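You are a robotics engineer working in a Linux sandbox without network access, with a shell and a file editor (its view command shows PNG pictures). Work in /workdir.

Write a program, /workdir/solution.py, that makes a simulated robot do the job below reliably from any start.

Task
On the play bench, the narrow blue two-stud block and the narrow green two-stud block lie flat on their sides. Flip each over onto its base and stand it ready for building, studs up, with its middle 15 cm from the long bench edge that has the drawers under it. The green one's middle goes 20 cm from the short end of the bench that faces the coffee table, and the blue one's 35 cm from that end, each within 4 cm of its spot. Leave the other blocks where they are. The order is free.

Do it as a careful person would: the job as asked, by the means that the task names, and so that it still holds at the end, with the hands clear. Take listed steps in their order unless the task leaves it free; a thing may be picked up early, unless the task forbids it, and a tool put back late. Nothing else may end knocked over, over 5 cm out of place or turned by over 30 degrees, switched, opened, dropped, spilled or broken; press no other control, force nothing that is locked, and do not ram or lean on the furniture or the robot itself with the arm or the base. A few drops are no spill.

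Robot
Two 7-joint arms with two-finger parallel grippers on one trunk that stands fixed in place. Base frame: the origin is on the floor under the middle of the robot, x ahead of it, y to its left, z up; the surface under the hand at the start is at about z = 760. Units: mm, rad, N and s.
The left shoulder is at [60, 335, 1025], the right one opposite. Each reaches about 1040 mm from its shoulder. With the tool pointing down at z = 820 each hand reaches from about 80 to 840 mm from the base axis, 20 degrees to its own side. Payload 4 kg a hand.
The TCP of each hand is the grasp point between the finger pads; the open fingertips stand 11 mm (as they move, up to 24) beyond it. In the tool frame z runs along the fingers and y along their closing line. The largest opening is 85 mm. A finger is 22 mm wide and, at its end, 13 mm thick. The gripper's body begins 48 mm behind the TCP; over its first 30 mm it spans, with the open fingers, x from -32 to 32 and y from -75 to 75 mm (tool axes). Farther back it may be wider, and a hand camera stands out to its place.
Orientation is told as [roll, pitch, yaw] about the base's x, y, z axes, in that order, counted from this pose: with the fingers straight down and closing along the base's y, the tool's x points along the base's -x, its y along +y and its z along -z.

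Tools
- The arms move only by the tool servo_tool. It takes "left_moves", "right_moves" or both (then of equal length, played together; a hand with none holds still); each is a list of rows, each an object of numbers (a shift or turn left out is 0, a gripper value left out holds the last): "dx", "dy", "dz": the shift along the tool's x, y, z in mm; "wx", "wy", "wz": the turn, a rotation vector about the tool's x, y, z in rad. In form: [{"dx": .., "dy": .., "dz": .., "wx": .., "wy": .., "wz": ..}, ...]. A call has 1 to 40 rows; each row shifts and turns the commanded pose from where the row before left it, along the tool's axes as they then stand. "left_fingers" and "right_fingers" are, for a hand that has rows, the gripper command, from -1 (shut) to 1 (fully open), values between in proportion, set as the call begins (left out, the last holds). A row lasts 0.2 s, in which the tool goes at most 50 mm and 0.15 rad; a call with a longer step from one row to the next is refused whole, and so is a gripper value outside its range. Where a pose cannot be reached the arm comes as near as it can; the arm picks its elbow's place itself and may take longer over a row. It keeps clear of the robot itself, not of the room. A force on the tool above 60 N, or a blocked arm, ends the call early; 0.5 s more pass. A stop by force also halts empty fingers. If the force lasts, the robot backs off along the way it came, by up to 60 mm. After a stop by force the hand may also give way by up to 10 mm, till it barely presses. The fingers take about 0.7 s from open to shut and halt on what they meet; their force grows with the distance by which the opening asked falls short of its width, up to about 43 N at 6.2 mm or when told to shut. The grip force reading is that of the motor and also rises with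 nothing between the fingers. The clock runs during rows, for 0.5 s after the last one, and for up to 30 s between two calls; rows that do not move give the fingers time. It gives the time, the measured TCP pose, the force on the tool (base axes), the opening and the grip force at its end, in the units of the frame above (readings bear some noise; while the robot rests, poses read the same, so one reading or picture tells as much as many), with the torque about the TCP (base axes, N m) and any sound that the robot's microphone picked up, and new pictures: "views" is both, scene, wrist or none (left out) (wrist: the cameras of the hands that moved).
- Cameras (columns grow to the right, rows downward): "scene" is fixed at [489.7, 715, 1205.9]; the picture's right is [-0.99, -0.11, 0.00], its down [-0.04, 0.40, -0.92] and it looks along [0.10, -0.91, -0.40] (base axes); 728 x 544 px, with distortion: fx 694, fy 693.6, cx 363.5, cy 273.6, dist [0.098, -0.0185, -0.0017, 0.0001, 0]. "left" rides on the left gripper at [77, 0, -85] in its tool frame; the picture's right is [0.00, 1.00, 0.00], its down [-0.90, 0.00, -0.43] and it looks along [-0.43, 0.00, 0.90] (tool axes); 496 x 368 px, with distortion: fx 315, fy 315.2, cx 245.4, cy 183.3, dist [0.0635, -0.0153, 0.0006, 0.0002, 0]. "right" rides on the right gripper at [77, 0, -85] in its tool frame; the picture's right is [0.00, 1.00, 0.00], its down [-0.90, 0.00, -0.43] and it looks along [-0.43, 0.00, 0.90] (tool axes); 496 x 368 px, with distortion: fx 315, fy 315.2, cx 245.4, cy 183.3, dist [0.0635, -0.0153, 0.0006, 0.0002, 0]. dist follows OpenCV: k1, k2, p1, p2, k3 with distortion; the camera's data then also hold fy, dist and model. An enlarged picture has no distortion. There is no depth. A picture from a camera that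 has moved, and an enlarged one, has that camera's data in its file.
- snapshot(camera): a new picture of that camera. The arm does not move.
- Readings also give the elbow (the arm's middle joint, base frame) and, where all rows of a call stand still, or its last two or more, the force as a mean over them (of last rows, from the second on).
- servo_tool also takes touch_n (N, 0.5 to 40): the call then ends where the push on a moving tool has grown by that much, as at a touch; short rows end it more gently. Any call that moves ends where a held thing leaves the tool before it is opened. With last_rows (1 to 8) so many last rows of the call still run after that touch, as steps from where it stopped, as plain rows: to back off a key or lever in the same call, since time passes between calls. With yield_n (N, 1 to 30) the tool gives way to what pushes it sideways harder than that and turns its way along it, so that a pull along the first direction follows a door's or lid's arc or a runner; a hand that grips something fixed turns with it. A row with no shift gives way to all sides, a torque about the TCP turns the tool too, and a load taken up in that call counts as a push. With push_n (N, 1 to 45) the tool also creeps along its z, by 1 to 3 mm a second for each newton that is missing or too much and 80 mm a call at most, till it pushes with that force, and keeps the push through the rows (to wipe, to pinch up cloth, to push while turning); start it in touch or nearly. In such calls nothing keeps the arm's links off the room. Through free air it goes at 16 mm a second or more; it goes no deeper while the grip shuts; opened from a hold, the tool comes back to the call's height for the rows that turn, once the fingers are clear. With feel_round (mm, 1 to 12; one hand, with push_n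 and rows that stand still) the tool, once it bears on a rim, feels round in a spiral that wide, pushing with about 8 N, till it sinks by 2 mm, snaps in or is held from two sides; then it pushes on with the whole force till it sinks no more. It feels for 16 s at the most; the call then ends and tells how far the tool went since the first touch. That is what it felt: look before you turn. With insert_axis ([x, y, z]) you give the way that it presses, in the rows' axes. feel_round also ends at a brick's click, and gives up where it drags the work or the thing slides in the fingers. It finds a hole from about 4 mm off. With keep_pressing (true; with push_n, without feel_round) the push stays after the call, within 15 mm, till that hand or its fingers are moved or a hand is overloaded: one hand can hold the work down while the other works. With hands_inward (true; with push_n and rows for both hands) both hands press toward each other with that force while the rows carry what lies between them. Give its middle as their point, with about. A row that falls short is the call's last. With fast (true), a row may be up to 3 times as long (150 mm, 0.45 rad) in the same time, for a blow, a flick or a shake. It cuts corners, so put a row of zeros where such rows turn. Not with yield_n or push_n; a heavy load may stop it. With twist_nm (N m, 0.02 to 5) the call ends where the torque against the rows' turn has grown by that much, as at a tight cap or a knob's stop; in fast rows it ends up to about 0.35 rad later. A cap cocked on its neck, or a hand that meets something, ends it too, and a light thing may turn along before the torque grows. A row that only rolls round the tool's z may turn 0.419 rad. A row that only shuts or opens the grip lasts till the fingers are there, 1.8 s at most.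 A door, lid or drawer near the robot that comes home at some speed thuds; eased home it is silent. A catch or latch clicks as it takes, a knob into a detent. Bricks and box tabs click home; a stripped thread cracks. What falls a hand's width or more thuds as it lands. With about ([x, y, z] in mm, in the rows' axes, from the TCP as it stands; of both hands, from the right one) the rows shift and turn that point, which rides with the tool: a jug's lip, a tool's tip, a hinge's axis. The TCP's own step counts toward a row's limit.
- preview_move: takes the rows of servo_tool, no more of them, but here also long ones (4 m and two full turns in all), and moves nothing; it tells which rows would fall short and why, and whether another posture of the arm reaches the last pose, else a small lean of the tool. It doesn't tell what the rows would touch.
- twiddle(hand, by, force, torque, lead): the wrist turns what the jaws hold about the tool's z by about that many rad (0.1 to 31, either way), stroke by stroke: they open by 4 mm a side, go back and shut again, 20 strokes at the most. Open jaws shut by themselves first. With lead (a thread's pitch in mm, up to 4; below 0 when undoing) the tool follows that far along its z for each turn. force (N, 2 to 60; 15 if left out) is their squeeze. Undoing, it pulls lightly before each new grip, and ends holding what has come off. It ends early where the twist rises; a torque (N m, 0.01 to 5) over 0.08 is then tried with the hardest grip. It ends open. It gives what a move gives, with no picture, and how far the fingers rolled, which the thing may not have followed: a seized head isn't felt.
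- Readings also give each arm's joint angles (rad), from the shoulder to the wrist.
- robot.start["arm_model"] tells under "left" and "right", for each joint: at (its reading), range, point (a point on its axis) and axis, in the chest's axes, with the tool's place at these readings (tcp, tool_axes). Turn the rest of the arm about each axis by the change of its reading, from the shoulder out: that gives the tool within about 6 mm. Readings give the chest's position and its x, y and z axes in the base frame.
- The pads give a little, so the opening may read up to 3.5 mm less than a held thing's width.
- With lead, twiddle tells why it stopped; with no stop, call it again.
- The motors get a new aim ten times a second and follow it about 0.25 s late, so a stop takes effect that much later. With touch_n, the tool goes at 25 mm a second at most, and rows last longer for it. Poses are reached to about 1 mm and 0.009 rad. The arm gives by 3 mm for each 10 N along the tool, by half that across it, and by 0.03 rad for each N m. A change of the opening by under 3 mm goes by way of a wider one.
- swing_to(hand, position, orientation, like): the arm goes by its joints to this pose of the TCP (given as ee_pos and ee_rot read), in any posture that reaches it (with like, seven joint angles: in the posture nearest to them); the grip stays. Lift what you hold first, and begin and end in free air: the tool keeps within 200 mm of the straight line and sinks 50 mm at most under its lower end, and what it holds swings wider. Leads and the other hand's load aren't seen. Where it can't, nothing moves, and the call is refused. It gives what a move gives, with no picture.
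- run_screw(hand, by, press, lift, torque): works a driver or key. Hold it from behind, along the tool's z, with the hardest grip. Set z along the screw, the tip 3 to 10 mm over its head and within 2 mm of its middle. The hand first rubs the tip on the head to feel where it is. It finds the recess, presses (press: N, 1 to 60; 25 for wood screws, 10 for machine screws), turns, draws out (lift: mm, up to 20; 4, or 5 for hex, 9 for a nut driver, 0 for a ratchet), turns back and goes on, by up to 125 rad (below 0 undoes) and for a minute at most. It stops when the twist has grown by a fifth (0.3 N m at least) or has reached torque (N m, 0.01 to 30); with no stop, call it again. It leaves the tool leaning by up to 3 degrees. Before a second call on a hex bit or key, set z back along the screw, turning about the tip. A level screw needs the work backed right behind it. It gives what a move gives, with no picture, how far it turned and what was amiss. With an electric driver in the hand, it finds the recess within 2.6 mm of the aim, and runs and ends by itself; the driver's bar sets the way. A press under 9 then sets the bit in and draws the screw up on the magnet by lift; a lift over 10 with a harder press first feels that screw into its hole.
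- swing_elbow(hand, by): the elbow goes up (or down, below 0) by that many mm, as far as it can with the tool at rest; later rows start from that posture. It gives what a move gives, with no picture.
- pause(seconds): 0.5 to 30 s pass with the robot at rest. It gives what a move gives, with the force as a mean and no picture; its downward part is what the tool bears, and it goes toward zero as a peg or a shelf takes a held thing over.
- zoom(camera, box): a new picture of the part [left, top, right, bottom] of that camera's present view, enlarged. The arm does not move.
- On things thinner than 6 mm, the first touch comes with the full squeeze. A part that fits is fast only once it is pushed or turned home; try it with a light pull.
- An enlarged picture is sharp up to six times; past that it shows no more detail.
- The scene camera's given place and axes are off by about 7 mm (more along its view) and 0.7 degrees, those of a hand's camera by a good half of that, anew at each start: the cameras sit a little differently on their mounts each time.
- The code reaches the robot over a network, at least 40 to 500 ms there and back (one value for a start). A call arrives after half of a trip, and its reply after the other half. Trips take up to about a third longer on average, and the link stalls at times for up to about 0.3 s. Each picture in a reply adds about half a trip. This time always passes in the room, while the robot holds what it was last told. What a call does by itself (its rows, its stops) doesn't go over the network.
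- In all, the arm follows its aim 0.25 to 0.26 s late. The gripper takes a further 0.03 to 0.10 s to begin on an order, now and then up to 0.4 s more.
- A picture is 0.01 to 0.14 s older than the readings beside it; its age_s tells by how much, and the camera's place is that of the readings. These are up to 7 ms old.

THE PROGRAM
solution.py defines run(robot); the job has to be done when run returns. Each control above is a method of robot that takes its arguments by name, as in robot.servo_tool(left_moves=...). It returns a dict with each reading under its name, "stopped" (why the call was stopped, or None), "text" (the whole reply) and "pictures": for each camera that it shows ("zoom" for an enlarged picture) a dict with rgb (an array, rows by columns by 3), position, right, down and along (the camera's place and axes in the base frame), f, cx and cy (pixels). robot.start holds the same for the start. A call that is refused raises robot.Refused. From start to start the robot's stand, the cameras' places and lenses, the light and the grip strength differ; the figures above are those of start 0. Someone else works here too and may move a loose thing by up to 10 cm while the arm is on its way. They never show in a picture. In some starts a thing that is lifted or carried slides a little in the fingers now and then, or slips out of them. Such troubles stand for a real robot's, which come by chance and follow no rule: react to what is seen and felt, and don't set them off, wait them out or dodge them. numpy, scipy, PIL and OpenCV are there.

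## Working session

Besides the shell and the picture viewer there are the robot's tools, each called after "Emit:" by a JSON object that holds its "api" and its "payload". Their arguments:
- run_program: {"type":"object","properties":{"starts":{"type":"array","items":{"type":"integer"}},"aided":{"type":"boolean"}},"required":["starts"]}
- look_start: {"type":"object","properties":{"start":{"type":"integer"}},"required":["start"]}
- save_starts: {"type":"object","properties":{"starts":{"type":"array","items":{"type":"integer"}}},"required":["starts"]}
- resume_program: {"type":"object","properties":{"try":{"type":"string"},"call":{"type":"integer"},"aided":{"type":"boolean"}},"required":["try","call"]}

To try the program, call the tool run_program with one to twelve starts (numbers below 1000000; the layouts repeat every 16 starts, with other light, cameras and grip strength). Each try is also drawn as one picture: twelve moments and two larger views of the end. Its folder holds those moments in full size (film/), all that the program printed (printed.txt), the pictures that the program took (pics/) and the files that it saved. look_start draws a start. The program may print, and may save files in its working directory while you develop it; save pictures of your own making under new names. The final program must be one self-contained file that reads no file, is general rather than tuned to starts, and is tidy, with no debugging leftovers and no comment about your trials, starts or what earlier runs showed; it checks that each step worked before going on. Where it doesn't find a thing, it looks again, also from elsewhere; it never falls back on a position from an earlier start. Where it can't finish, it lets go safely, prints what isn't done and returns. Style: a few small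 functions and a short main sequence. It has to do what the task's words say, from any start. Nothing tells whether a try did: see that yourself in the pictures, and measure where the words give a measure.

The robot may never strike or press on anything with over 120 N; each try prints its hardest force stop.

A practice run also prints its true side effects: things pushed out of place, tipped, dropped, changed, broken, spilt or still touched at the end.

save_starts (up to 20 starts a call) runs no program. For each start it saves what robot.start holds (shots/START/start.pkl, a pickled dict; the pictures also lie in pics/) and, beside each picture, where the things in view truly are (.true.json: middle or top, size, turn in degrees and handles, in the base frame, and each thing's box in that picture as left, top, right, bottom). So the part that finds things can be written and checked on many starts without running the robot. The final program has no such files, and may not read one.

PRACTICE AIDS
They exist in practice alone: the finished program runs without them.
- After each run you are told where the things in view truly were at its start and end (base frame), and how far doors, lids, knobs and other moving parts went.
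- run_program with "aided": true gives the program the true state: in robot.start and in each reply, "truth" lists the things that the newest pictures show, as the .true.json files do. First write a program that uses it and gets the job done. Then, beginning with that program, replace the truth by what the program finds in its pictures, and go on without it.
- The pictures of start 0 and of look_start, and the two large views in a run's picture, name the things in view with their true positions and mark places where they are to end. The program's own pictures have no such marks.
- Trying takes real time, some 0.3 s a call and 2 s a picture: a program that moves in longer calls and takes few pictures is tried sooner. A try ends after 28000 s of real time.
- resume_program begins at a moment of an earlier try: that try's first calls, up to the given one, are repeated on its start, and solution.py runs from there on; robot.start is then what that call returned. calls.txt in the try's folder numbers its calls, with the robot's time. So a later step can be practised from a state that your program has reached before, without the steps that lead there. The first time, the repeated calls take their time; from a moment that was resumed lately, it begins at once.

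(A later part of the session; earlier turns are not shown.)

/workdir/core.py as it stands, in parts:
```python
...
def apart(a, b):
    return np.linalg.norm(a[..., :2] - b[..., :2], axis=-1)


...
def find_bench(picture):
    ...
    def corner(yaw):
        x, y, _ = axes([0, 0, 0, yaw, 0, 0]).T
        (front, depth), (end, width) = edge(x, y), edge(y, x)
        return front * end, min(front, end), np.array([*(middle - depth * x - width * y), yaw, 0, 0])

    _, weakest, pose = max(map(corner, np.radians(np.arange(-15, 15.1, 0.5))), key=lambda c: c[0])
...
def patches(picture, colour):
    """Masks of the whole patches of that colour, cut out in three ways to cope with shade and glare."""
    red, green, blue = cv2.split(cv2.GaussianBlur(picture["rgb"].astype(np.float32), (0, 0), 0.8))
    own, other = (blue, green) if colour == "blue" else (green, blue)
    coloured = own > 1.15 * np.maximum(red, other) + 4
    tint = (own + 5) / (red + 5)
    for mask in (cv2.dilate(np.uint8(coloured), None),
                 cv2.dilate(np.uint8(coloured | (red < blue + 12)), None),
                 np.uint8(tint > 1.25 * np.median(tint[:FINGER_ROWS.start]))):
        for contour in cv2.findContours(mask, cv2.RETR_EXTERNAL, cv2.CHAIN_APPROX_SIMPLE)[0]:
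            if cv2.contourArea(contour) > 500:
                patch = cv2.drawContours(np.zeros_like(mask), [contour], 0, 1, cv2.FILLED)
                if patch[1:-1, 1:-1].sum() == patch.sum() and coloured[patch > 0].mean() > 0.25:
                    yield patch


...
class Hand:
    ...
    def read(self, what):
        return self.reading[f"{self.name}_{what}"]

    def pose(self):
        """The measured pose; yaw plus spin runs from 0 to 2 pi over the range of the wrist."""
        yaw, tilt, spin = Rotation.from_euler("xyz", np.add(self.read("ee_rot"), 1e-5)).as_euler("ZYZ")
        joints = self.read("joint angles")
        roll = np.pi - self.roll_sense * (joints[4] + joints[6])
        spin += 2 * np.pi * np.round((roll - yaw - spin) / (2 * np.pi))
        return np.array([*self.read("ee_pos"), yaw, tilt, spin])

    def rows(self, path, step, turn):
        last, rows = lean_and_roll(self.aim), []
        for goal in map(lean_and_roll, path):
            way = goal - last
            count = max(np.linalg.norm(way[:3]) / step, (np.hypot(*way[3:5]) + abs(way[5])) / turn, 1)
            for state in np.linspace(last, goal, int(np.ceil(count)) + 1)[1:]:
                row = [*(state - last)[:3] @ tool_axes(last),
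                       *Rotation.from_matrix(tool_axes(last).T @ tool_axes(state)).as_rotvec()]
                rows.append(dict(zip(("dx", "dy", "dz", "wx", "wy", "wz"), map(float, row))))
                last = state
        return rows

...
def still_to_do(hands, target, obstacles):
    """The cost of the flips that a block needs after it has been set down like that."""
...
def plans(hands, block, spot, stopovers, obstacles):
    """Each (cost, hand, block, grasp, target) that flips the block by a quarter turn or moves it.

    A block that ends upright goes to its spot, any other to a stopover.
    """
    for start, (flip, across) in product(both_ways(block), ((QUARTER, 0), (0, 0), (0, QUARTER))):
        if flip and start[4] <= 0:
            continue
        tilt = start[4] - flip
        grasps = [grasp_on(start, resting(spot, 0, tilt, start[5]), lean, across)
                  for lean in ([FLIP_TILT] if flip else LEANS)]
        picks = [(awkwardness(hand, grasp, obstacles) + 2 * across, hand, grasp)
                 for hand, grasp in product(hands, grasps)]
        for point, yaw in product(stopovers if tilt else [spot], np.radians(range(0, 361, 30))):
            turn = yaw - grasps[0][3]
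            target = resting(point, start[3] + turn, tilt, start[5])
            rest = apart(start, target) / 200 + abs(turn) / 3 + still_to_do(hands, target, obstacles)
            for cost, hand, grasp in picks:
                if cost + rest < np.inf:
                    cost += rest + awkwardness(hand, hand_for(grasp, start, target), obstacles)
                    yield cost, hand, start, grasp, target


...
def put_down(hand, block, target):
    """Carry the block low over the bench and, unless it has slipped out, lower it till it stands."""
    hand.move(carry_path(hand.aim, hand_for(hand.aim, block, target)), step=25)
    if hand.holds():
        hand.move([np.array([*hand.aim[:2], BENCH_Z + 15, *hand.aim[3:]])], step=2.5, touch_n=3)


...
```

View /workdir/runs/012_start1/film.png

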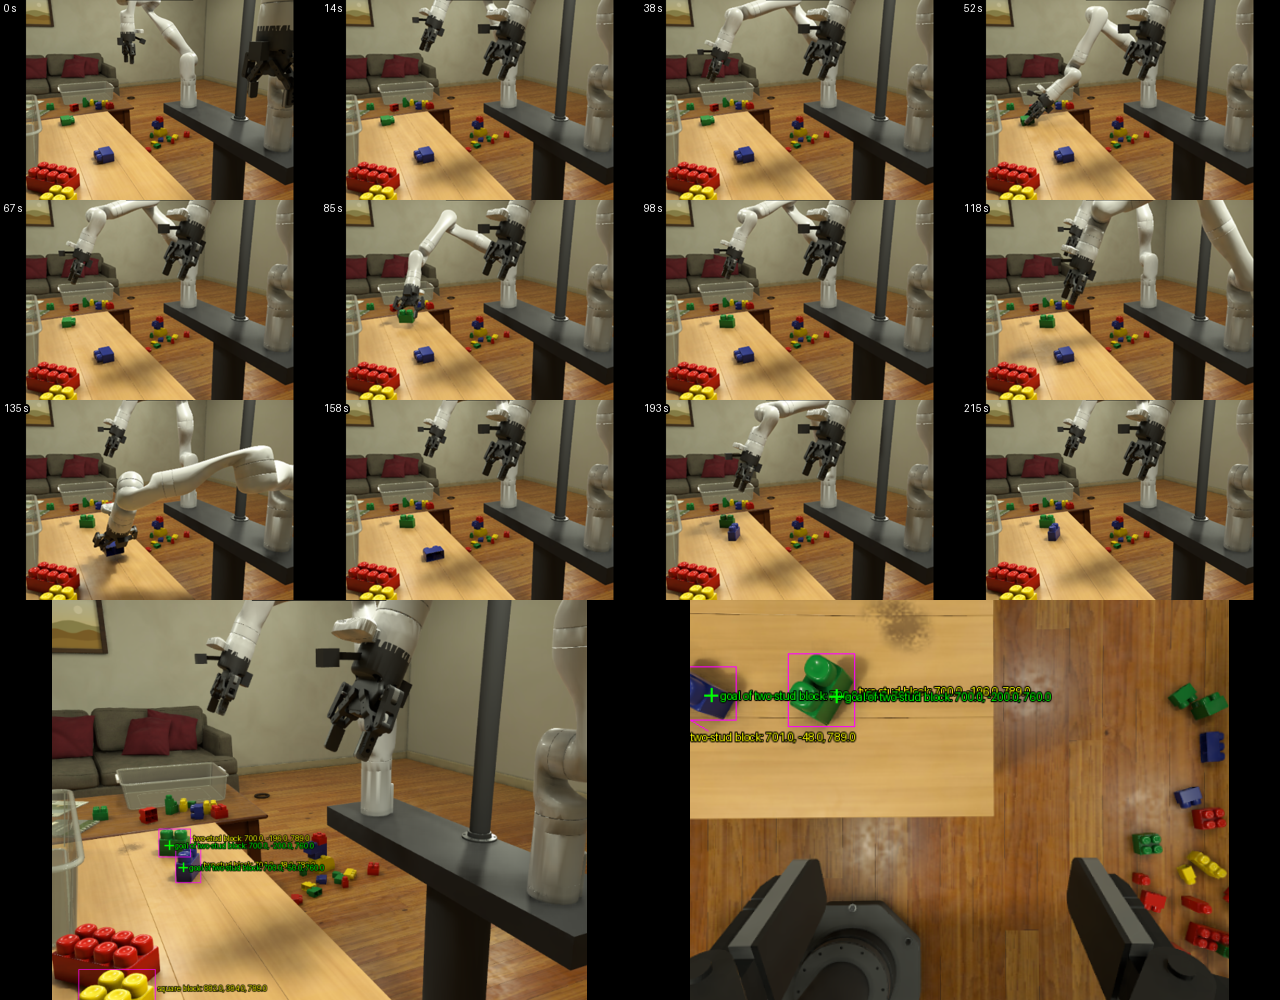

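```bash
cd /workdir && for s in 1 4 6 9; do echo == $s; grep -E 'PLAN|SEEN|HELD|unreach|BENCH|REFINE' runs/012_start$s/log.txt | cut -c1-230; done
```

```text
== 1
BENCH [550 -398 760|0 0 0]
SEEN green [778 -290 776|180 90 0]
PLAN ('right', ['[778 -290 776|180 90 0]', '[777 -290 786|180 50 0]', '[700 -198 789|60 0 0]'])
  REFINE 0.986 [778 -290 776|180 90 0] -> [777 -290 776|180 90 0]
  REFINE 0.984 [778 -290 776|180 90 0] -> [777 -290 776|180 90 0]
  REFINE 0.986 [778 -290 776|180 90 0] -> [777 -290 776|180 90 0]
  HELD [759 -272 812|-170 44 324] [([714.0, 160.0, 776.0], -90.0, 90), ([773.0, -258.0, 776.0], -101.0, 90)]
SEEN green [774 -258 776|169 90 0]
PLAN ('right', ['[774 -258 776|169 90 0]', '[773 -258 786|169 50 0]', '[700 -198 789|60 0 0]'])
  REFINE 0.983 [774 -258 776|169 90 0] -> [774 -258 776|169 90 0]
  REFINE 0.983 [774 -258 776|169 90 0] -> [774 -258 776|169 90 0]
  REFINE 0.983 [774 -258 776|169 90 0] -> [774 -258 776|169 90 0]
  HELD [696 -205 816|-120 40 180] [([714.0, 160.0, 776.0], -90.0, 90), ([702.0, -194.0, 815.0], 150.0, 4)]
SEEN green [701 -195 789|59 0 0]
SEEN blue [718 158 776|-1 90 0]
PLAN ('left', ['[718 158 776|179 -90 0]', '[708 158 786|179 40 0]', '[680 158 776|90 -90 0]'])
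  REFINE 0.979 [718 158 776|179 -90 0] -> [717 159 776|179 -90 0]
  REFINE 0.982 [718 158 776|179 -90 0] -> [717 159 776|180 -90 0]
  REFINE 0.981 [718 158 776|179 -90 0] -> [717 159 776|180 -90 0]
  HELD [679 167 811|90 40 0] [([679.0, 158.0, 798.0], -180.0, 89), ([700.0, -196.0, 789.0], 149.0, 0)]
SEEN blue [684 156 776|270 90 0]
PLAN ('right', ['[684 156 776|270 90 0]', '[684 155 786|270 50 0]', '[700 -48 789|330 0 0]'])
  REFINE 0.933 [684 156 776|270 90 0] -> [679 159 776|270 90 0]
  REFINE 0.959 [684 156 776|270 90 0] -> [679 159 776|271 90 0]
  HELD [692 -43 815|151 40 180] [([701.0, -48.0, 816.0], -120.0, 0), ([700.0, -196.0, 789.0], 149.0, 0)]
SEEN blue [702 -47 789|150 0 0]
SEEN green [701 -196 789|59 0 0]
SEEN blue [702 -47 789|151 0 0]
== 4
BENCH [550 -403 760|0 0 0]
SEEN green [776 -291 776|181 90 0]
PLAN ('right', ['[776 -291 776|181 90 0]', '[775 -291 786|181 50 0]', '[699 -202 789|60 0 0]'])
  REFINE 0.986 [776 -291 776|181 90 0] -> [775 -290 776|180 90 0]
  REFINE 0.985 [776 -291 776|181 90 0] -> [775 -290 776|180 90 0]
  REFINE 0.987 [776 -291 776|181 90 0] -> [775 -290 776|180 90 0]
  HELD [693 -210 815|-120 40 180] [([714.0, 160.0, 776.0], -90.0, 90), ([698.0, -202.0, 813.0], 150.0, 0)]
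SEEN green [696 -203 789|60 0 0]
SEEN blue [714 159 776|-0 90 0]
PLAN ('left', ['[714 159 776|180 -90 0]', '[704 160 786|180 40 0]', '[675 159 776|90 -90 0]'])
  REFINE 0.978 [714 159 776|180 -90 0] -> [714 160 776|180 -90 0]
  REFINE 0.983 [714 159 776|180 -90 0] -> [714 160 776|180 -90 0]
  REFINE 0.983 [714 159 776|180 -90 0] -> [714 159 776|180 -90 0]
  HELD [674 169 812|90 41 0] [([674.0, 158.0, 796.0], -180.0, 94), ([698.0, -202.0, 789.0], 150.0, 0)]
SEEN blue [674 159 776|270 90 0]
PLAN ('right', ['[674 159 776|270 90 0]', '[674 158 786|270 50 0]', '[697 -52 789|330 0 0]'])
  REFINE 0.939 [674 159 776|270 90 0] -> [673 160 776|270 90 0]
  REFINE 0.982 [674 159 776|270 90 0] -> [673 159 776|270 90 0]
  HELD [689 -49 814|149 40 181] [([695.0, -53.0, 810.0], -120.0, 1), ([698.0, -202.0, 789.0], 150.0, 0)]
SEEN blue [695 -53 789|150 0 0]
SEEN green [697 -203 789|60 0 0]
SEEN blue [695 -53 789|150 0 0]
== 6
BENCH [499 -349 760|0 0 0]
SEEN green [726 -240 776|180 90 0]
PLAN ('right', ['[726 -240 776|180 90 0]', '[725 -240 786|180 50 0]', '[649 -149 789|90 0 0]'])
SEEN green None
SEEN green [772 -162 776|175 90 0]
PLAN ('right', ['[772 -162 776|175 90 0]', '[771 -162 786|175 50 0]', '[649 -149 789|90 0 0]'])
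  REFINE 0.986 [772 -162 776|175 90 0] -> [773 -162 776|174 90 0]
  REFINE 0.986 [772 -162 776|175 90 0] -> [773 -162 776|174 90 0]
  REFINE 0.984 [772 -162 776|175 90 0] -> [773 -162 776|174 90 0]
  HELD [649 -159 815|-90 40 180] [([664.0, 210.0, 776.0], -90.0, 90), ([649.0, -146.0, 803.0], -180.0, 11)]
SEEN green [649 -154 789|90 0 0]
SEEN blue [665 211 776|-0 90 0]
PLAN ('left', ['[665 211 776|180 -90 0]', '[655 211 786|180 20 0]', '[629 211 776|270 -90 0]'])
  REFINE 0.975 [665 211 776|180 -90 0] -> [666 210 776|180 -90 0]
  REFINE 0.973 [665 211 776|180 -90 0] -> [666 210 776|180 -90 0]
  REFINE 0.917 [665 211 776|180 -90 0] -> [665 210 776|180 -90 0]
  HELD [627 200 811|-90 20 359] [([627.0, 210.0, 801.0], -1.0, 90), ([649.0, -154.0, 789.0], -179.0, 0)]
SEEN blue [630 210 776|90 90 0]
PLAN ('left', ['[630 210 776|90 90 0]', '[630 211 786|90 50 0]', '[649 1 789|270 0 0]'])
  REFINE 0.95 [630 210 776|90 90 0] -> [627 208 776|89 90 0]
  REFINE 0.975 [630 210 776|90 90 0] -> [628 208 776|90 90 0]
  REFINE 0.982 [630 210 776|90 90 0] -> [628 208 776|90 90 0]
  HELD [649 11 817|90 40 180] [([649.0, -1.0, 812.0], 180.0, 4), ([649.0, -154.0, 789.0], -179.0, 0)]
SEEN blue [650 1 789|91 0 0]
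SEEN green [649 -154 789|90 0 0]
SEEN blue [650 1 789|91 0 0]
== 9
BENCH [495 -354 760|0 0 0]
SEEN green [725 -240 776|180 90 0]
PLAN ('right', ['[725 -240 776|180 90 0]', '[724 -240 786|180 50 0]', '[645 -154 789|90 0 0]'])
SEEN green [672 -275 776|183 90 0]
PLAN ('right', ['[672 -275 776|183 90 0]', '[671 -275 786|183 50 0]', '[645 -154 789|90 0 0]'])
  REFINE 0.987 [672 -275 776|183 90 0] -> [672 -274 776|183 90 0]
  REFINE 0.987 [672 -275 776|183 90 0] -> [672 -274 776|183 90 0]
  REFINE 0.985 [672 -275 776|183 90 0] -> [672 -274 776|183 90 0]
  HELD [645 -162 816|-90 40 180] [([664.0, 210.0, 776.0], -90.0, 90), ([644.0, -151.0, 789.0], -177.0, 0)]
SEEN green [643 -151 789|93 0 0]
SEEN blue [664 211 776|1 90 0]
PLAN ('left', ['[664 211 776|181 -90 0]', '[654 211 786|181 20 0]', '[625 211 776|270 -90 0]'])
  REFINE 0.976 [664 211 776|181 -90 0] -> [664 210 776|180 -90 0]
  REFINE 0.972 [664 211 776|181 -90 0] -> [664 210 776|180 -90 0]
  REFINE 0.94 [664 211 776|181 -90 0] -> [664 210 776|180 -90 0]
  HELD [625 201 811|-90 20 360] [([625.0, 212.0, 801.0], 0.0, 90), ([644.0, -151.0, 789.0], -177.0, 0)]
SEEN blue [625 213 776|90 90 0]
PLAN ('left', ['[625 213 776|90 90 0]', '[625 214 786|90 50 0]', '[645 -4 789|270 0 0]'])
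  REFINE 0.953 [625 213 776|90 90 0] -> [625 211 776|90 90 0]
  REFINE 0.977 [625 213 776|90 90 0] -> [625 212 776|91 90 0]
  REFINE 0.979 [625 213 776|90 90 0] -> [625 212 776|90 90 0]
  HELD [645 6 815|90 40 180] [([646.0, -4.0, 814.0], -180.0, 1), ([644.0, -151.0, 789.0], -177.0, 0)]
SEEN blue [646 -3 789|91 0 0]
SEEN green [643 -151 789|93 0 0]
SEEN blue [645 -4 789|90 0 0]
```

```bash
cd /workdir && python - <<'E'
s=open('core.py').read()
def rep(a,b):
    global s
    assert s.count(a)==1,a
    s=s.replace(a,b)
rep('''        return front * end, min(front, end), np.array([*(middle - depth * x - width * y), yaw, 0, 0])
''','''        point = middle - depth * x - width * y
        return front * end, min(front, end), np.array([*point, yaw, 0, 0])
''')
rep('"""Masks of the whole patches of that colour, cut out in three ways to cope with shade and glare."""',
    '"""Masks of the whole patches of that colour, cut out in three ways for shade and glare."""')
rep('''        yaw, tilt, spin = Rotation.from_euler("xyz", np.add(self.read("ee_rot"), 1e-5)).as_euler("ZYZ")
''','''        angles = np.add(self.read("ee_rot"), 1e-5)  # just off the Euler angles' singularity
        yaw, tilt, spin = Rotation.from_euler("xyz", angles).as_euler("ZYZ")
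''')
rep('''            way = goal - last
            count = max(np.linalg.norm(way[:3]) / step, (np.hypot(*way[3:5]) + abs(way[5])) / turn, 1)
''','''            way = np.abs(goal - last)
            count = max(np.linalg.norm(way[:3]) / step, (np.hypot(*way[3:5]) + way[5]) / turn, 1)
''')
rep('''            rest = apart(start, target) / 200 + abs(turn) / 3 + still_to_do(hands, target, obstacles)
''','''            rest = apart(start, target) / 200 + abs(turn) / 3
            rest += still_to_do(hands, target, obstacles)
''')
rep('"""Carry the block low over the bench and, unless it has slipped out, lower it till it stands."""',
    '"""Carry the block low over the bench and, if it is still held, lower it till it touches."""')
open('core.py','w').write(s)
E
awk 'length>100{print FILENAME": "FNR": "length}' core.py; python -c "import core"; cp core.py solution.py; wc -l solution.py
```

```text
523 solution.py
```

Emit:
{"api": "run_program", "payload": {"starts": [100,101,102,103,104,105,106,107,108,109,110,111]}}

```text
start 100: the program ran to its end; ended at 198 s after 74 calls; force stops 0; side effects: none; picture: runs/013_start100/film.png
truly, at the start (base frame, mm): two-stud block middle [714.0, 160.0, 776.0], turned -90.0 degrees; two-stud block middle [776.0, -290.0, 776.0], turned -90.0 degrees; eight-stud block middle [883.0, 260.0, 789.0], turned -47.0 degrees
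truly, at the end (base frame, mm): two-stud block middle [706.0, -52.0, 789.0], turned -120.0 degrees; two-stud block middle [708.0, -201.0, 789.0], turned 150.0 degrees; square block middle [882.0, 384.0, 789.0], turned -42.0 degrees
The green block stands on its spot.
The blue block stands on its spot.

start 101: the program ran to its end; ended at 180 s after 65 calls; force stops 0; side effects: none; picture: runs/013_start101/film.png
truly, at the start (base frame, mm): two-stud block middle [714.0, 210.0, 776.0], turned -90.0 degrees; two-stud block middle [776.0, -240.0, 776.0], turned -90.0 degrees
truly, at the end (base frame, mm): two-stud block middle [701.0, -1.0, 789.0], turned -150.0 degrees; two-stud block middle [700.0, -154.0, 789.0], turned 150.0 degrees
The green block stands on its spot.
The blue block stands on its spot.

start 102: the program ran to its end; ended at 190 s after 65 calls; force stops 0; side effects: none; picture: runs/013_start102/film.png
truly, at the start (base frame, mm): two-stud block middle [664.0, 210.0, 776.0], turned -90.0 degrees; two-stud block middle [726.0, -240.0, 776.0], turned -90.0 degrees
truly, at the end (base frame, mm): two-stud block middle [650.0, -5.0, 789.0], turned 178.0 degrees; two-stud block middle [649.0, -148.0, 789.0], turned -180.0 degrees; eight-stud block middle [833.0, 310.0, 789.0], turned -47.0 degrees
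truly, parts that move: right bench drawer slides from 0 (shut) to 360 (open) mm: 0 at the start, 0 to 0 on the way, 0 at the end
The green block stands on its spot.
The blue block stands on its spot.

start 103: the program ran to its end; ended at 248 s after 86 calls; force stops 0; side effects: none; picture: runs/013_start103/film.png
truly, at the start (base frame, mm): two-stud block middle [714.0, 160.0, 776.0], turned -90.0 degrees; two-stud block middle [776.0, -290.0, 776.0], turned -90.0 degrees; eight-stud block middle [883.0, 260.0, 789.0], turned -47.0 degrees
truly, at the end (base frame, mm): two-stud block middle [695.0, -49.0, 789.0], turned -120.0 degrees; two-stud block middle [695.0, -206.0, 789.0], turned 150.0 degrees; square block middle [882.0, 384.0, 789.0], turned -42.0 degrees
The green block stands on its spot.
The blue block stands on its spot.

start 104: the program ran to its end; ended at 459 s after 181 calls; force stops 0; side effects: none; picture: runs/013_start104/film.png
truly, at the start (base frame, mm): two-stud block middle [714.0, 210.0, 776.0], turned -90.0 degrees; two-stud block middle [776.0, -240.0, 776.0], turned -90.0 degrees
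truly, at the end (base frame, mm): two-stud block middle [708.0, 2.0, 789.0], turned -120.0 degrees; two-stud block middle [708.0, -147.0, 789.0], turned 150.0 degrees; eight-stud block middle [883.0, 310.0, 789.0], turned -47.0 degrees
The green block stands on its spot.
The blue block stands on its spot.

start 105: the program ran to its end; ended at 199 s after 75 calls; force stops 0; side effects: none; picture: runs/013_start105/film.png
truly, at the start (base frame, mm): two-stud block middle [664.0, 210.0, 776.0], turned -90.0 degrees; two-stud block middle [726.0, -240.0, 776.0], turned -90.0 degrees; eight-stud block middle [833.0, 310.0, 789.0], turned -47.0 degrees
truly, at the end (base frame, mm): two-stud block middle [652.0, 0.0, 789.0], turned -180.0 degrees; two-stud block middle [653.0, -149.0, 789.0], turned 180.0 degrees; eight-stud block middle [833.0, 310.0, 789.0], turned -47.0 degrees
The green block stands on its spot.
The blue block stands on its spot.

start 106: the program ran to its end; ended at 199 s after 76 calls; force stops 0; side effects: none; picture: runs/013_start106/film.png
truly, at the start (base frame, mm): two-stud block middle [714.0, 160.0, 776.0], turned -90.0 degrees; two-stud block middle [776.0, -290.0, 776.0], turned -90.0 degrees
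truly, at the end (base frame, mm): two-stud block middle [699.0, -49.0, 789.0], turned -120.0 degrees; two-stud block middle [701.0, -197.0, 789.0], turned 150.0 degrees; square block middle [882.0, 384.0, 789.0], turned -42.0 degrees
The green block stands on its spot.
The blue block stands on its spot.

start 107: the program ran to its end; ended at 199 s after 75 calls; force stops 0; side effects: none; picture: runs/013_start107/film.png
truly, at the start (base frame, mm): two-stud block middle [714.0, 210.0, 776.0], turned -90.0 degrees; two-stud block middle [776.0, -240.0, 776.0], turned -90.0 degrees
truly, at the end (base frame, mm): two-stud block middle [698.0, 2.0, 789.0], turned -151.0 degrees; two-stud block middle [699.0, -149.0, 789.0], turned 150.0 degrees; eight-stud block middle [883.0, 310.0, 789.0], turned -47.0 degrees
The green block stands on its spot.
The blue block stands on its spot.

start 108: the program ran to its end; ended at 210 s after 81 calls; force stops 0; side effects: none; picture: runs/013_start108/film.png
truly, at the start (base frame, mm): two-stud block middle [714.0, 160.0, 776.0], turned -90.0 degrees; two-stud block middle [776.0, -290.0, 776.0], turned -90.0 degrees
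truly, at the end (base frame, mm): two-stud block middle [696.0, -48.0, 789.0], turned -120.0 degrees; two-stud block middle [700.0, -199.0, 789.0], turned 150.0 degrees
The green block stands on its spot.
The blue block stands on its spot.

start 109: the program ran to its end; ended at 185 s after 65 calls; force stops 0; side effects: none; picture: runs/013_start109/film.png
truly, at the start (base frame, mm): two-stud block middle [714.0, 210.0, 776.0], turned -90.0 degrees; two-stud block middle [776.0, -240.0, 776.0], turned -90.0 degrees; eight-stud block middle [883.0, 310.0, 789.0], turned -47.0 degrees
truly, at the end (base frame, mm): two-stud block middle [697.0, -3.0, 789.0], turned -150.0 degrees; two-stud block middle [696.0, -154.0, 789.0], turned 151.0 degrees; eight-stud block middle [883.0, 310.0, 789.0], turned -47.0 degrees
The green block stands on its spot.
The blue block stands on its spot.

start 110: the program ran to its end; ended at 199 s after 75 calls; force stops 0; side effects: none; picture: runs/013_start110/film.png
truly, at the start (base frame, mm): two-stud block middle [714.0, 210.0, 776.0], turned -90.0 degrees; two-stud block middle [776.0, -240.0, 776.0], turned -90.0 degrees
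truly, at the end (base frame, mm): two-stud block middle [701.0, 1.0, 789.0], turned -151.0 degrees; two-stud block middle [704.0, -152.0, 789.0], turned 150.0 degrees
The green block stands on its spot.
The blue block stands on its spot.

start 111: the program ran to its end; ended at 230 s after 77 calls; force stops 0; side effects: none; picture: runs/013_start111/film.png
truly, at the start (base frame, mm): two-stud block middle [714.0, 210.0, 776.0], turned -90.0 degrees; two-stud block middle [776.0, -240.0, 776.0], turned -90.0 degrees; eight-stud block middle [883.0, 310.0, 789.0], turned -47.0 degrees
truly, at the end (base frame, mm): two-stud block middle [704.0, 0.0, 789.0], turned -150.0 degrees; two-stud block middle [703.0, -150.0, 789.0], turned 150.0 degrees; eight-stud block middle [883.0, 310.0, 789.0], turned -47.0 degrees
The green block stands on its spot.
The blue block stands on its spot.
```

```bash
cd /workdir && ls runs/013_start104 runs/013_start104/film; ls runs/013_start104/pics | grep png | wc -l; cut -c1-150 runs/013_start104/calls.txt | head -190
```

```text
runs/013_start104:
calls.txt
film
film.png
pics
printed.txt
solution.py

runs/013_start104/film:
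00_0s.png
01_29s.png
02_52s.png
03_72s.png
04_95s.png
05_124s.png
06_158s.png
07_203s.png
08_253s.png
09_306s.png
10_387s.png
11_459s.png
50
1 8.0 s swing_to
2 14.4 s servo_tool
3 14.6 s snapshot
4 19.5 s swing_to
5 21.6 s servo_tool
6 21.8 s snapshot
7 26.4 s swing_to
8 29.0 s servo_tool
9 29.2 s snapshot
10 34.2 s servo_tool
11 34.5 s snapshot
12 37.6 s preview_move
13 40.3 s servo_tool
14 40.5 s snapshot
15 45.1 s servo_tool
16 46.7 s servo_tool
17 49.2 s servo_tool
18 50.6 s servo_tool
19 52.3 s servo_tool
20 55.3 s servo_tool
21 55.5 s snapshot
22 60.1 s servo_tool
23 60.5 s snapshot
24 63.5 s preview_move
25 66.4 s servo_tool
26 66.6 s snapshot
27 71.6 s servo_tool
28 72.7 s servo_tool
29 77.6 s servo_tool
30 81.5 s servo_tool
31 82.7 s servo_tool
32 84.4 s servo_tool
33 89.5 s servo_tool
34 89.8 s snapshot
35 95.2 s servo_tool
36 95.5 s snapshot
37 102.3 s swing_to
38 104.6 s servo_tool
39 104.8 s snapshot
40 110.0 s servo_tool
41 110.3 s snapshot
42 114.6 s preview_move
43 116.7 s servo_tool
44 117.0 s snapshot
45 121.7 s servo_tool
46 122.8 s servo_tool
47 124.1 s servo_tool
48 125.9 s servo_tool
49 128.2 s servo_tool
50 128.4 s snapshot
51 130.7 s servo_tool
52 130.9 s snapshot
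53 135.2 s swing_to
54 137.2 s servo_tool
55 137.5 s snapshot
56 139.6 s swing_to
57 141.8 s servo_tool
58 142.0 s snapshot
59 147.5 s servo_tool
60 147.8 s snapshot
61 152.9 s servo_tool
62 153.1 s snapshot
63 157.7 s preview_move
64 159.8 s servo_tool
65 160.0 s snapshot
66 164.7 s servo_tool
67 166.0 s servo_tool
68 168.9 s servo_tool
69 170.2 s servo_tool
70 171.9 s servo_tool
71 175.4 s servo_tool
72 175.7 s snapshot
73 179.9 s servo_tool
74 180.2 s snapshot
75 184.7 s preview_move
76 187.4 s servo_tool
77 187.7 s snapshot
78 192.4 s servo_tool
79 193.5 s servo_tool
80 195.9 s servo_tool
81 197.1 s servo_tool
82 199.0 s servo_tool
83 202.7 s servo_tool
84 202.9 s snapshot
85 207.2 s servo_tool
86 207.4 s snapshot
87 211.5 s preview_move
88 214.6 s servo_tool
89 214.8 s snapshot
90 219.6 s servo_tool
91 220.7 s servo_tool
92 223.8 s servo_tool
93 227.0 s servo_tool
94 228.1 s servo_tool
95 229.9 s servo_tool
96 234.9 s servo_tool
97 235.1 s snapshot
98 240.1 s servo_tool
99 240.4 s snapshot
100 244.2 s preview_move
101 248.4 s servo_tool
102 248.6 s snapshot
103 253.3 s servo_tool
104 254.7 s servo_tool
105 260.4 s servo_tool
106 263.2 s servo_tool
107 264.3 s servo_tool
108 266.0 s servo_tool
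109 271.1 s servo_tool
110 271.3 s snapshot
111 276.0 s servo_tool
112 276.3 s snapshot
113 279.7 s preview_move
114 283.4 s servo_tool
115 283.6 s snapshot
116 288.5 s servo_tool
117 289.6 s servo_tool
118 292.1 s servo_tool
119 293.5 s servo_tool
120 294.6 s servo_tool
121 296.3 s servo_tool
122 301.1 s servo_tool
123 301.3 s snapshot
124 305.8 s servo_tool
125 306.0 s snapshot
126 312.3 s swing_to
127 312.6 s preview_move
128 317.7 s servo_tool
129 317.9 s snapshot
130 322.9 s servo_tool
131 324.0 s servo_tool
132 328.6 s servo_tool
133 331.6 s servo_tool
134 332.8 s servo_tool
135 334.6 s servo_tool
136 340.1 s servo_tool
137 342.8 s swing_to
138 345.7 s servo_tool
139 345.9 s snapshot
140 350.4 s servo_tool
141 350.6 s snapshot
142 353.8 s preview_move
143 356.5 s servo_tool
144 356.7 s snapshot
145 361.6 s servo_tool
146 362.7 s servo_tool
147 366.4 s servo_tool
148 367.7 s servo_tool
149 368.8 s servo_tool
150 370.6 s servo_tool
151 375.4 s servo_tool
152 375.6 s snapshot
153 380.0 s servo_tool
154 380.2 s snapshot
155 387.1 s swing_to
156 387.3 s preview_move
157 392.5 s servo_tool
158 392.7 s snapshot
159 397.7 s servo_tool
160 398.9 s servo_tool
161 403.5 s servo_tool
162 407.4 s servo_tool
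163 408.5 s servo_tool
164 410.2 s servo_tool
165 415.7 s servo_tool
166 418.6 s swing_to
167 421.4 s servo_tool
168 421.6 s snapshot
169 426.0 s servo_tool
170 426.2 s snapshot
171 431.9 s swing_to
172 434.2 s servo_tool
173 434.5 s snapshot
174 439.7 s servo_tool
175 439.9 s snapshot
176 445.2 s swing_to
177 448.0 s servo_tool
178 448.2 s snapshot
179 452.8 s servo_tool
180 453.1 s snapshot
181 458.9 s swing_to
```

View /workdir/runs/013_start104/film.png

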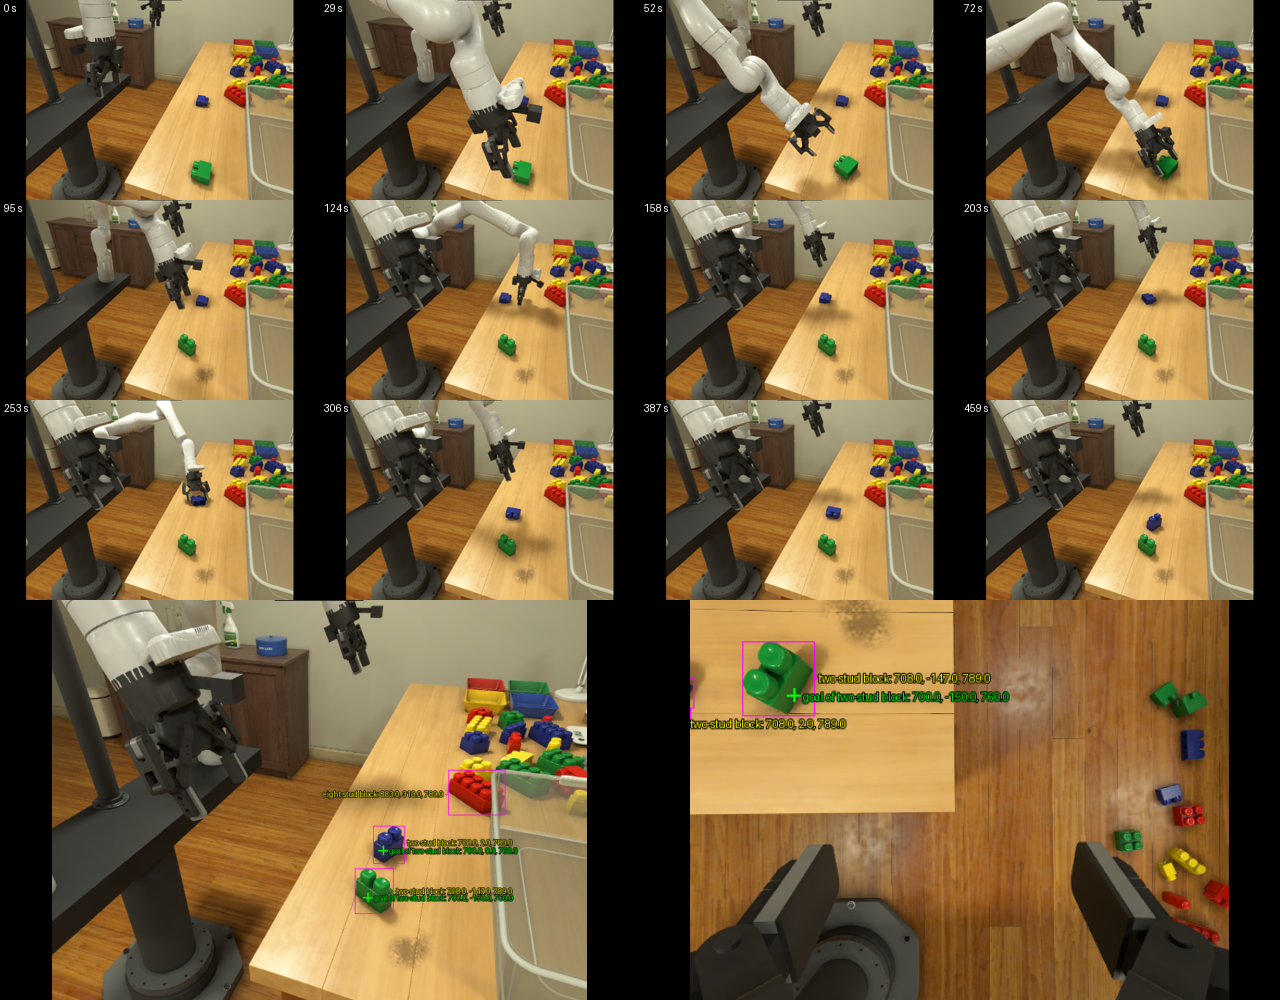

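```bash
cd /workdir && cat core.py dev.py > solution.py
```

```text
(no output)
```

Emit:
{"api": "run_program", "payload": {"starts": [104,103], "aided": true}}

```text
start 104: the program ran to its end; ended at 184 s after 69 calls; force stops 0; side effects: none; picture: runs/014_start104/film.png
truly, at the start (base frame, mm): two-stud block middle [714.0, 210.0, 776.0], turned -90.0 degrees; two-stud block middle [776.0, -240.0, 776.0], turned -90.0 degrees
truly, at the end (base frame, mm): two-stud block middle [706.0, 3.0, 789.0], turned -150.0 degrees; two-stud block middle [708.0, -147.0, 789.0], turned 150.0 degrees; eight-stud block middle [883.0, 310.0, 789.0], turned -47.0 degrees
The green block stands on its spot.
The blue block stands on its spot.

start 103: the program ran to its end; ended at 195 s after 68 calls; force stops 0; side effects: none; picture: runs/014_start103/film.png
truly, at the start (base frame, mm): two-stud block middle [714.0, 160.0, 776.0], turned -90.0 degrees; two-stud block middle [776.0, -290.0, 776.0], turned -90.0 degrees; eight-stud block middle [883.0, 260.0, 789.0], turned -47.0 degrees
truly, at the end (base frame, mm): two-stud block middle [690.0, -47.0, 789.0], turned -120.0 degrees; two-stud block middle [696.0, -199.0, 789.0], turned 150.0 degrees; square block middle [882.0, 384.0, 789.0], turned -42.0 degrees
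The green block stands on its spot.
The blue block stands on its spot.
```

```bash
cd /workdir && cp core.py solution.py; grep -E 'PLAN|SEEN|HELD|unreach|BENCH|grip|True|False' runs/014_start104/log.txt | grep -vE '^  move.*\|180 25 0\]' | cut -c1-260 | sed -e 's/ j \[.*elb/ elb/' 
```

```text
BENCH [559 -348 760|0 0 0]
SEEN green [783 -240 776|180 90 0]
PLAN ('right', ['[783 -240 776|180 90 0]', '[782 -240 786|180 50 0]', '[708 -147 789|60 0 0]'])
  move right [721 -241 837|180 50 0] miss [-1.8 -1.7 -1.2  0.   0.1 -0.1] True t=40.3 gap 85.0 elb 1314 
  move right [782 -240 786|181 50 0] miss [-1.  -0.9  0.  -0.1  0.1 -0.3] True t=45.1 gap 85.0 elb 1257 
  grip 62.499999999999986 6.1 [-1.0, -0.7, 0.7] z 786.2 t=46.7 gap 65.5 elb 1257 
  move right [703 -155 815|60 -40 0] miss [-0.  -0.7  0.9  0.2  0.1  0.2] True t=51.8 gap 65.5 elb 1270 
  HELD [703 -156 816|-120 40 180] [([714.0, 210.0, 776.0], -90.0, 90), ([708.0, -147.0, 821.0], 150.0, 2)]
  move right [703 -155 775|60 -40 0] miss [ 0.4 -0.1  9.   0.1  0.   0.3] False t=56.0 gap 65.5 elb 1253 stopped in row 15 (right hand): the force on the tool changed by as much as was asked; the commanded pose now 
  grip 85 0.0 [0.3, -0.3, -0.1] z 784.3 t=57.1 gap 84.9 elb 1253 
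  move right [678 -200 845|-120 40 180] miss [-1.  -0.5 -1.   0.   0.   0. ] True t=58.8 gap 84.9 elb 1301 
SEEN green [715 -147 789|61 0 0]
SEEN blue [716 210 776|-0 90 0]
PLAN ('left', ['[716 210 776|180 -90 0]', '[706 210 786|180 0 0]', '[685 209 776|300 -90 0]'])
  move left [706 210 866|180 0 0] miss [-1.  -0.9  0.7  0.1  0.3 -0.1] True t=87.8 gap 85.3 elb 1252 
  move left [706 210 786|180 0 0] miss [-0.1 -0.3 -1.2  0.1  0.3  0. ] True t=92.7 gap 85.3 elb 1220 
  grip 62.50000000000003 5.7 [0.0, 0.6, 0.2] z 784.9 t=94.0 gap 65.8 elb 1220 
  move left [690 201 811|300 0 0] miss [-1.   0.4 -1.5 -0.1  0.4  0. ] True t=98.2 gap 65.8 elb 1235 
  HELD [689 201 810|14 0 286] [([685.0, 207.0, 784.0], 29.0, 111), ([708.0, -147.0, 789.0], 150.0, 0)]
  move left [690 201 775|300 0 0] miss [-0.6  0.5 31.9 -0.   0.3 -0.1] False t=100.0 gap 65.8 elb 1239 stopped in row 4 (left hand): the force on the tool changed by as much as was asked; the commanded pose now li
  grip 85 0.1 [0.1, -0.9, -0.1] z 807.3 t=101.3 gap 85.1 elb 1239 
  move left [689 201 887|8 0 292] miss [ 0.6 -1.1  0.4  0.   0.   0. ] True t=103.2 gap 85.1 elb 1263 
SEEN blue [693 196 776|121 90 0]
PLAN ('left', ['[693 196 776|121 90 0]', '[692 197 786|121 50 0]', '[706 3 789|300 0 0]'])
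  move left [661 249 837|121 50 0] miss [-1.1  0.1  1.1  0.  -0.4  0.1] True t=121.4 gap 85.1 elb 1199 
  move left [691 196 786|121 50 0] miss [-1.1 -0.2 -1.   0.1 -0.4  0.2] True t=126.2 gap 85.1 elb 1159 
  grip 62.50000000000006 5.5 [-1.1, 0.1, -0.2] z 785.4 t=127.5 gap 65.7 elb 1159 
  move left [702 11 815|300 -40 0] miss [ 0.8 -0.5  0.1  0.2 -0.3  0. ] True t=133.3 gap 65.7 elb 1275 
  HELD [702 11 815|121 40 180] [([707.0, 3.0, 816.0], -150.0, 1), ([708.0, -147.0, 789.0], 150.0, 0)]
  move left [702 11 775|300 -40 0] miss [-0.3 -0.4 12.7  0.2 -0.2 -0.1] False t=137.0 gap 65.7 elb 1258 stopped in row 14 (left hand): the force on the tool changed by as much as was asked; the commanded pose now l
  grip 85 0.1 [0.0, 0.6, -0.7] z 788.4 t=138.2 gap 85.2 elb 1258 
  move left [675 55 849|120 40 180] miss [ 0.3 -0.1  0.3  0.   0.   0. ] True t=139.9 gap 85.2 elb 1311 
SEEN blue [708 2 789|120 0 0]
SEEN green [715 -147 789|61 0 0]
SEEN blue [708 2 789|120 0 0]
```

```bash
cd /workdir && ls runs/013_start104/pics | grep png | tr '\n' ' '; python - <<'E'
import cv2,glob,numpy as np
fs=sorted(glob.glob('runs/013_start104/pics/*.png'))
fs=[f for f in fs if 'scene' not in f][12:]
ims=[]
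for f in fs:
    im=cv2.resize(cv2.imread(f),None,fx=.5,fy=.5,interpolation=cv2.INTER_AREA)
    cv2.putText(im,f.split('/')[-1][:-4],(4,14),0,.5,(255,255,255),1); ims.append(im)
while len(ims)%6: ims.append(ims[0]*0)
cv2.imwrite('sheet.png',np.vstack([np.hstack(ims[i:i+6]) for i in range(0,len(ims),6)]))
E
```

```text
000_left.png 000_right.png 000_scene.png 005_right.png 009_left.png 013_right.png 016_right.png 020_right.png 029_right.png 032_right.png 036_right.png 048_right.png 051_right.png 055_left.png 058_left.png 062_left.png 069_left.png 071_left.png 075_right.png 079_left.png 082_left.png 084_left.png 088_left.png 096_left.png 099_left.png 102_left.png 111_left.png 113_left.png 117_left.png 126_left.png 129_left.png 132_left.png 142_left.png 144_left.png 147_left.png 156_left.png 159_left.png 163_right.png 175_left.png 177_left.png 180_left.png 189_left.png 191_left.png 196_right.png 207_left.png 209_left.png 213_right.png 215_right.png 218_left.png 220_left.png 
```

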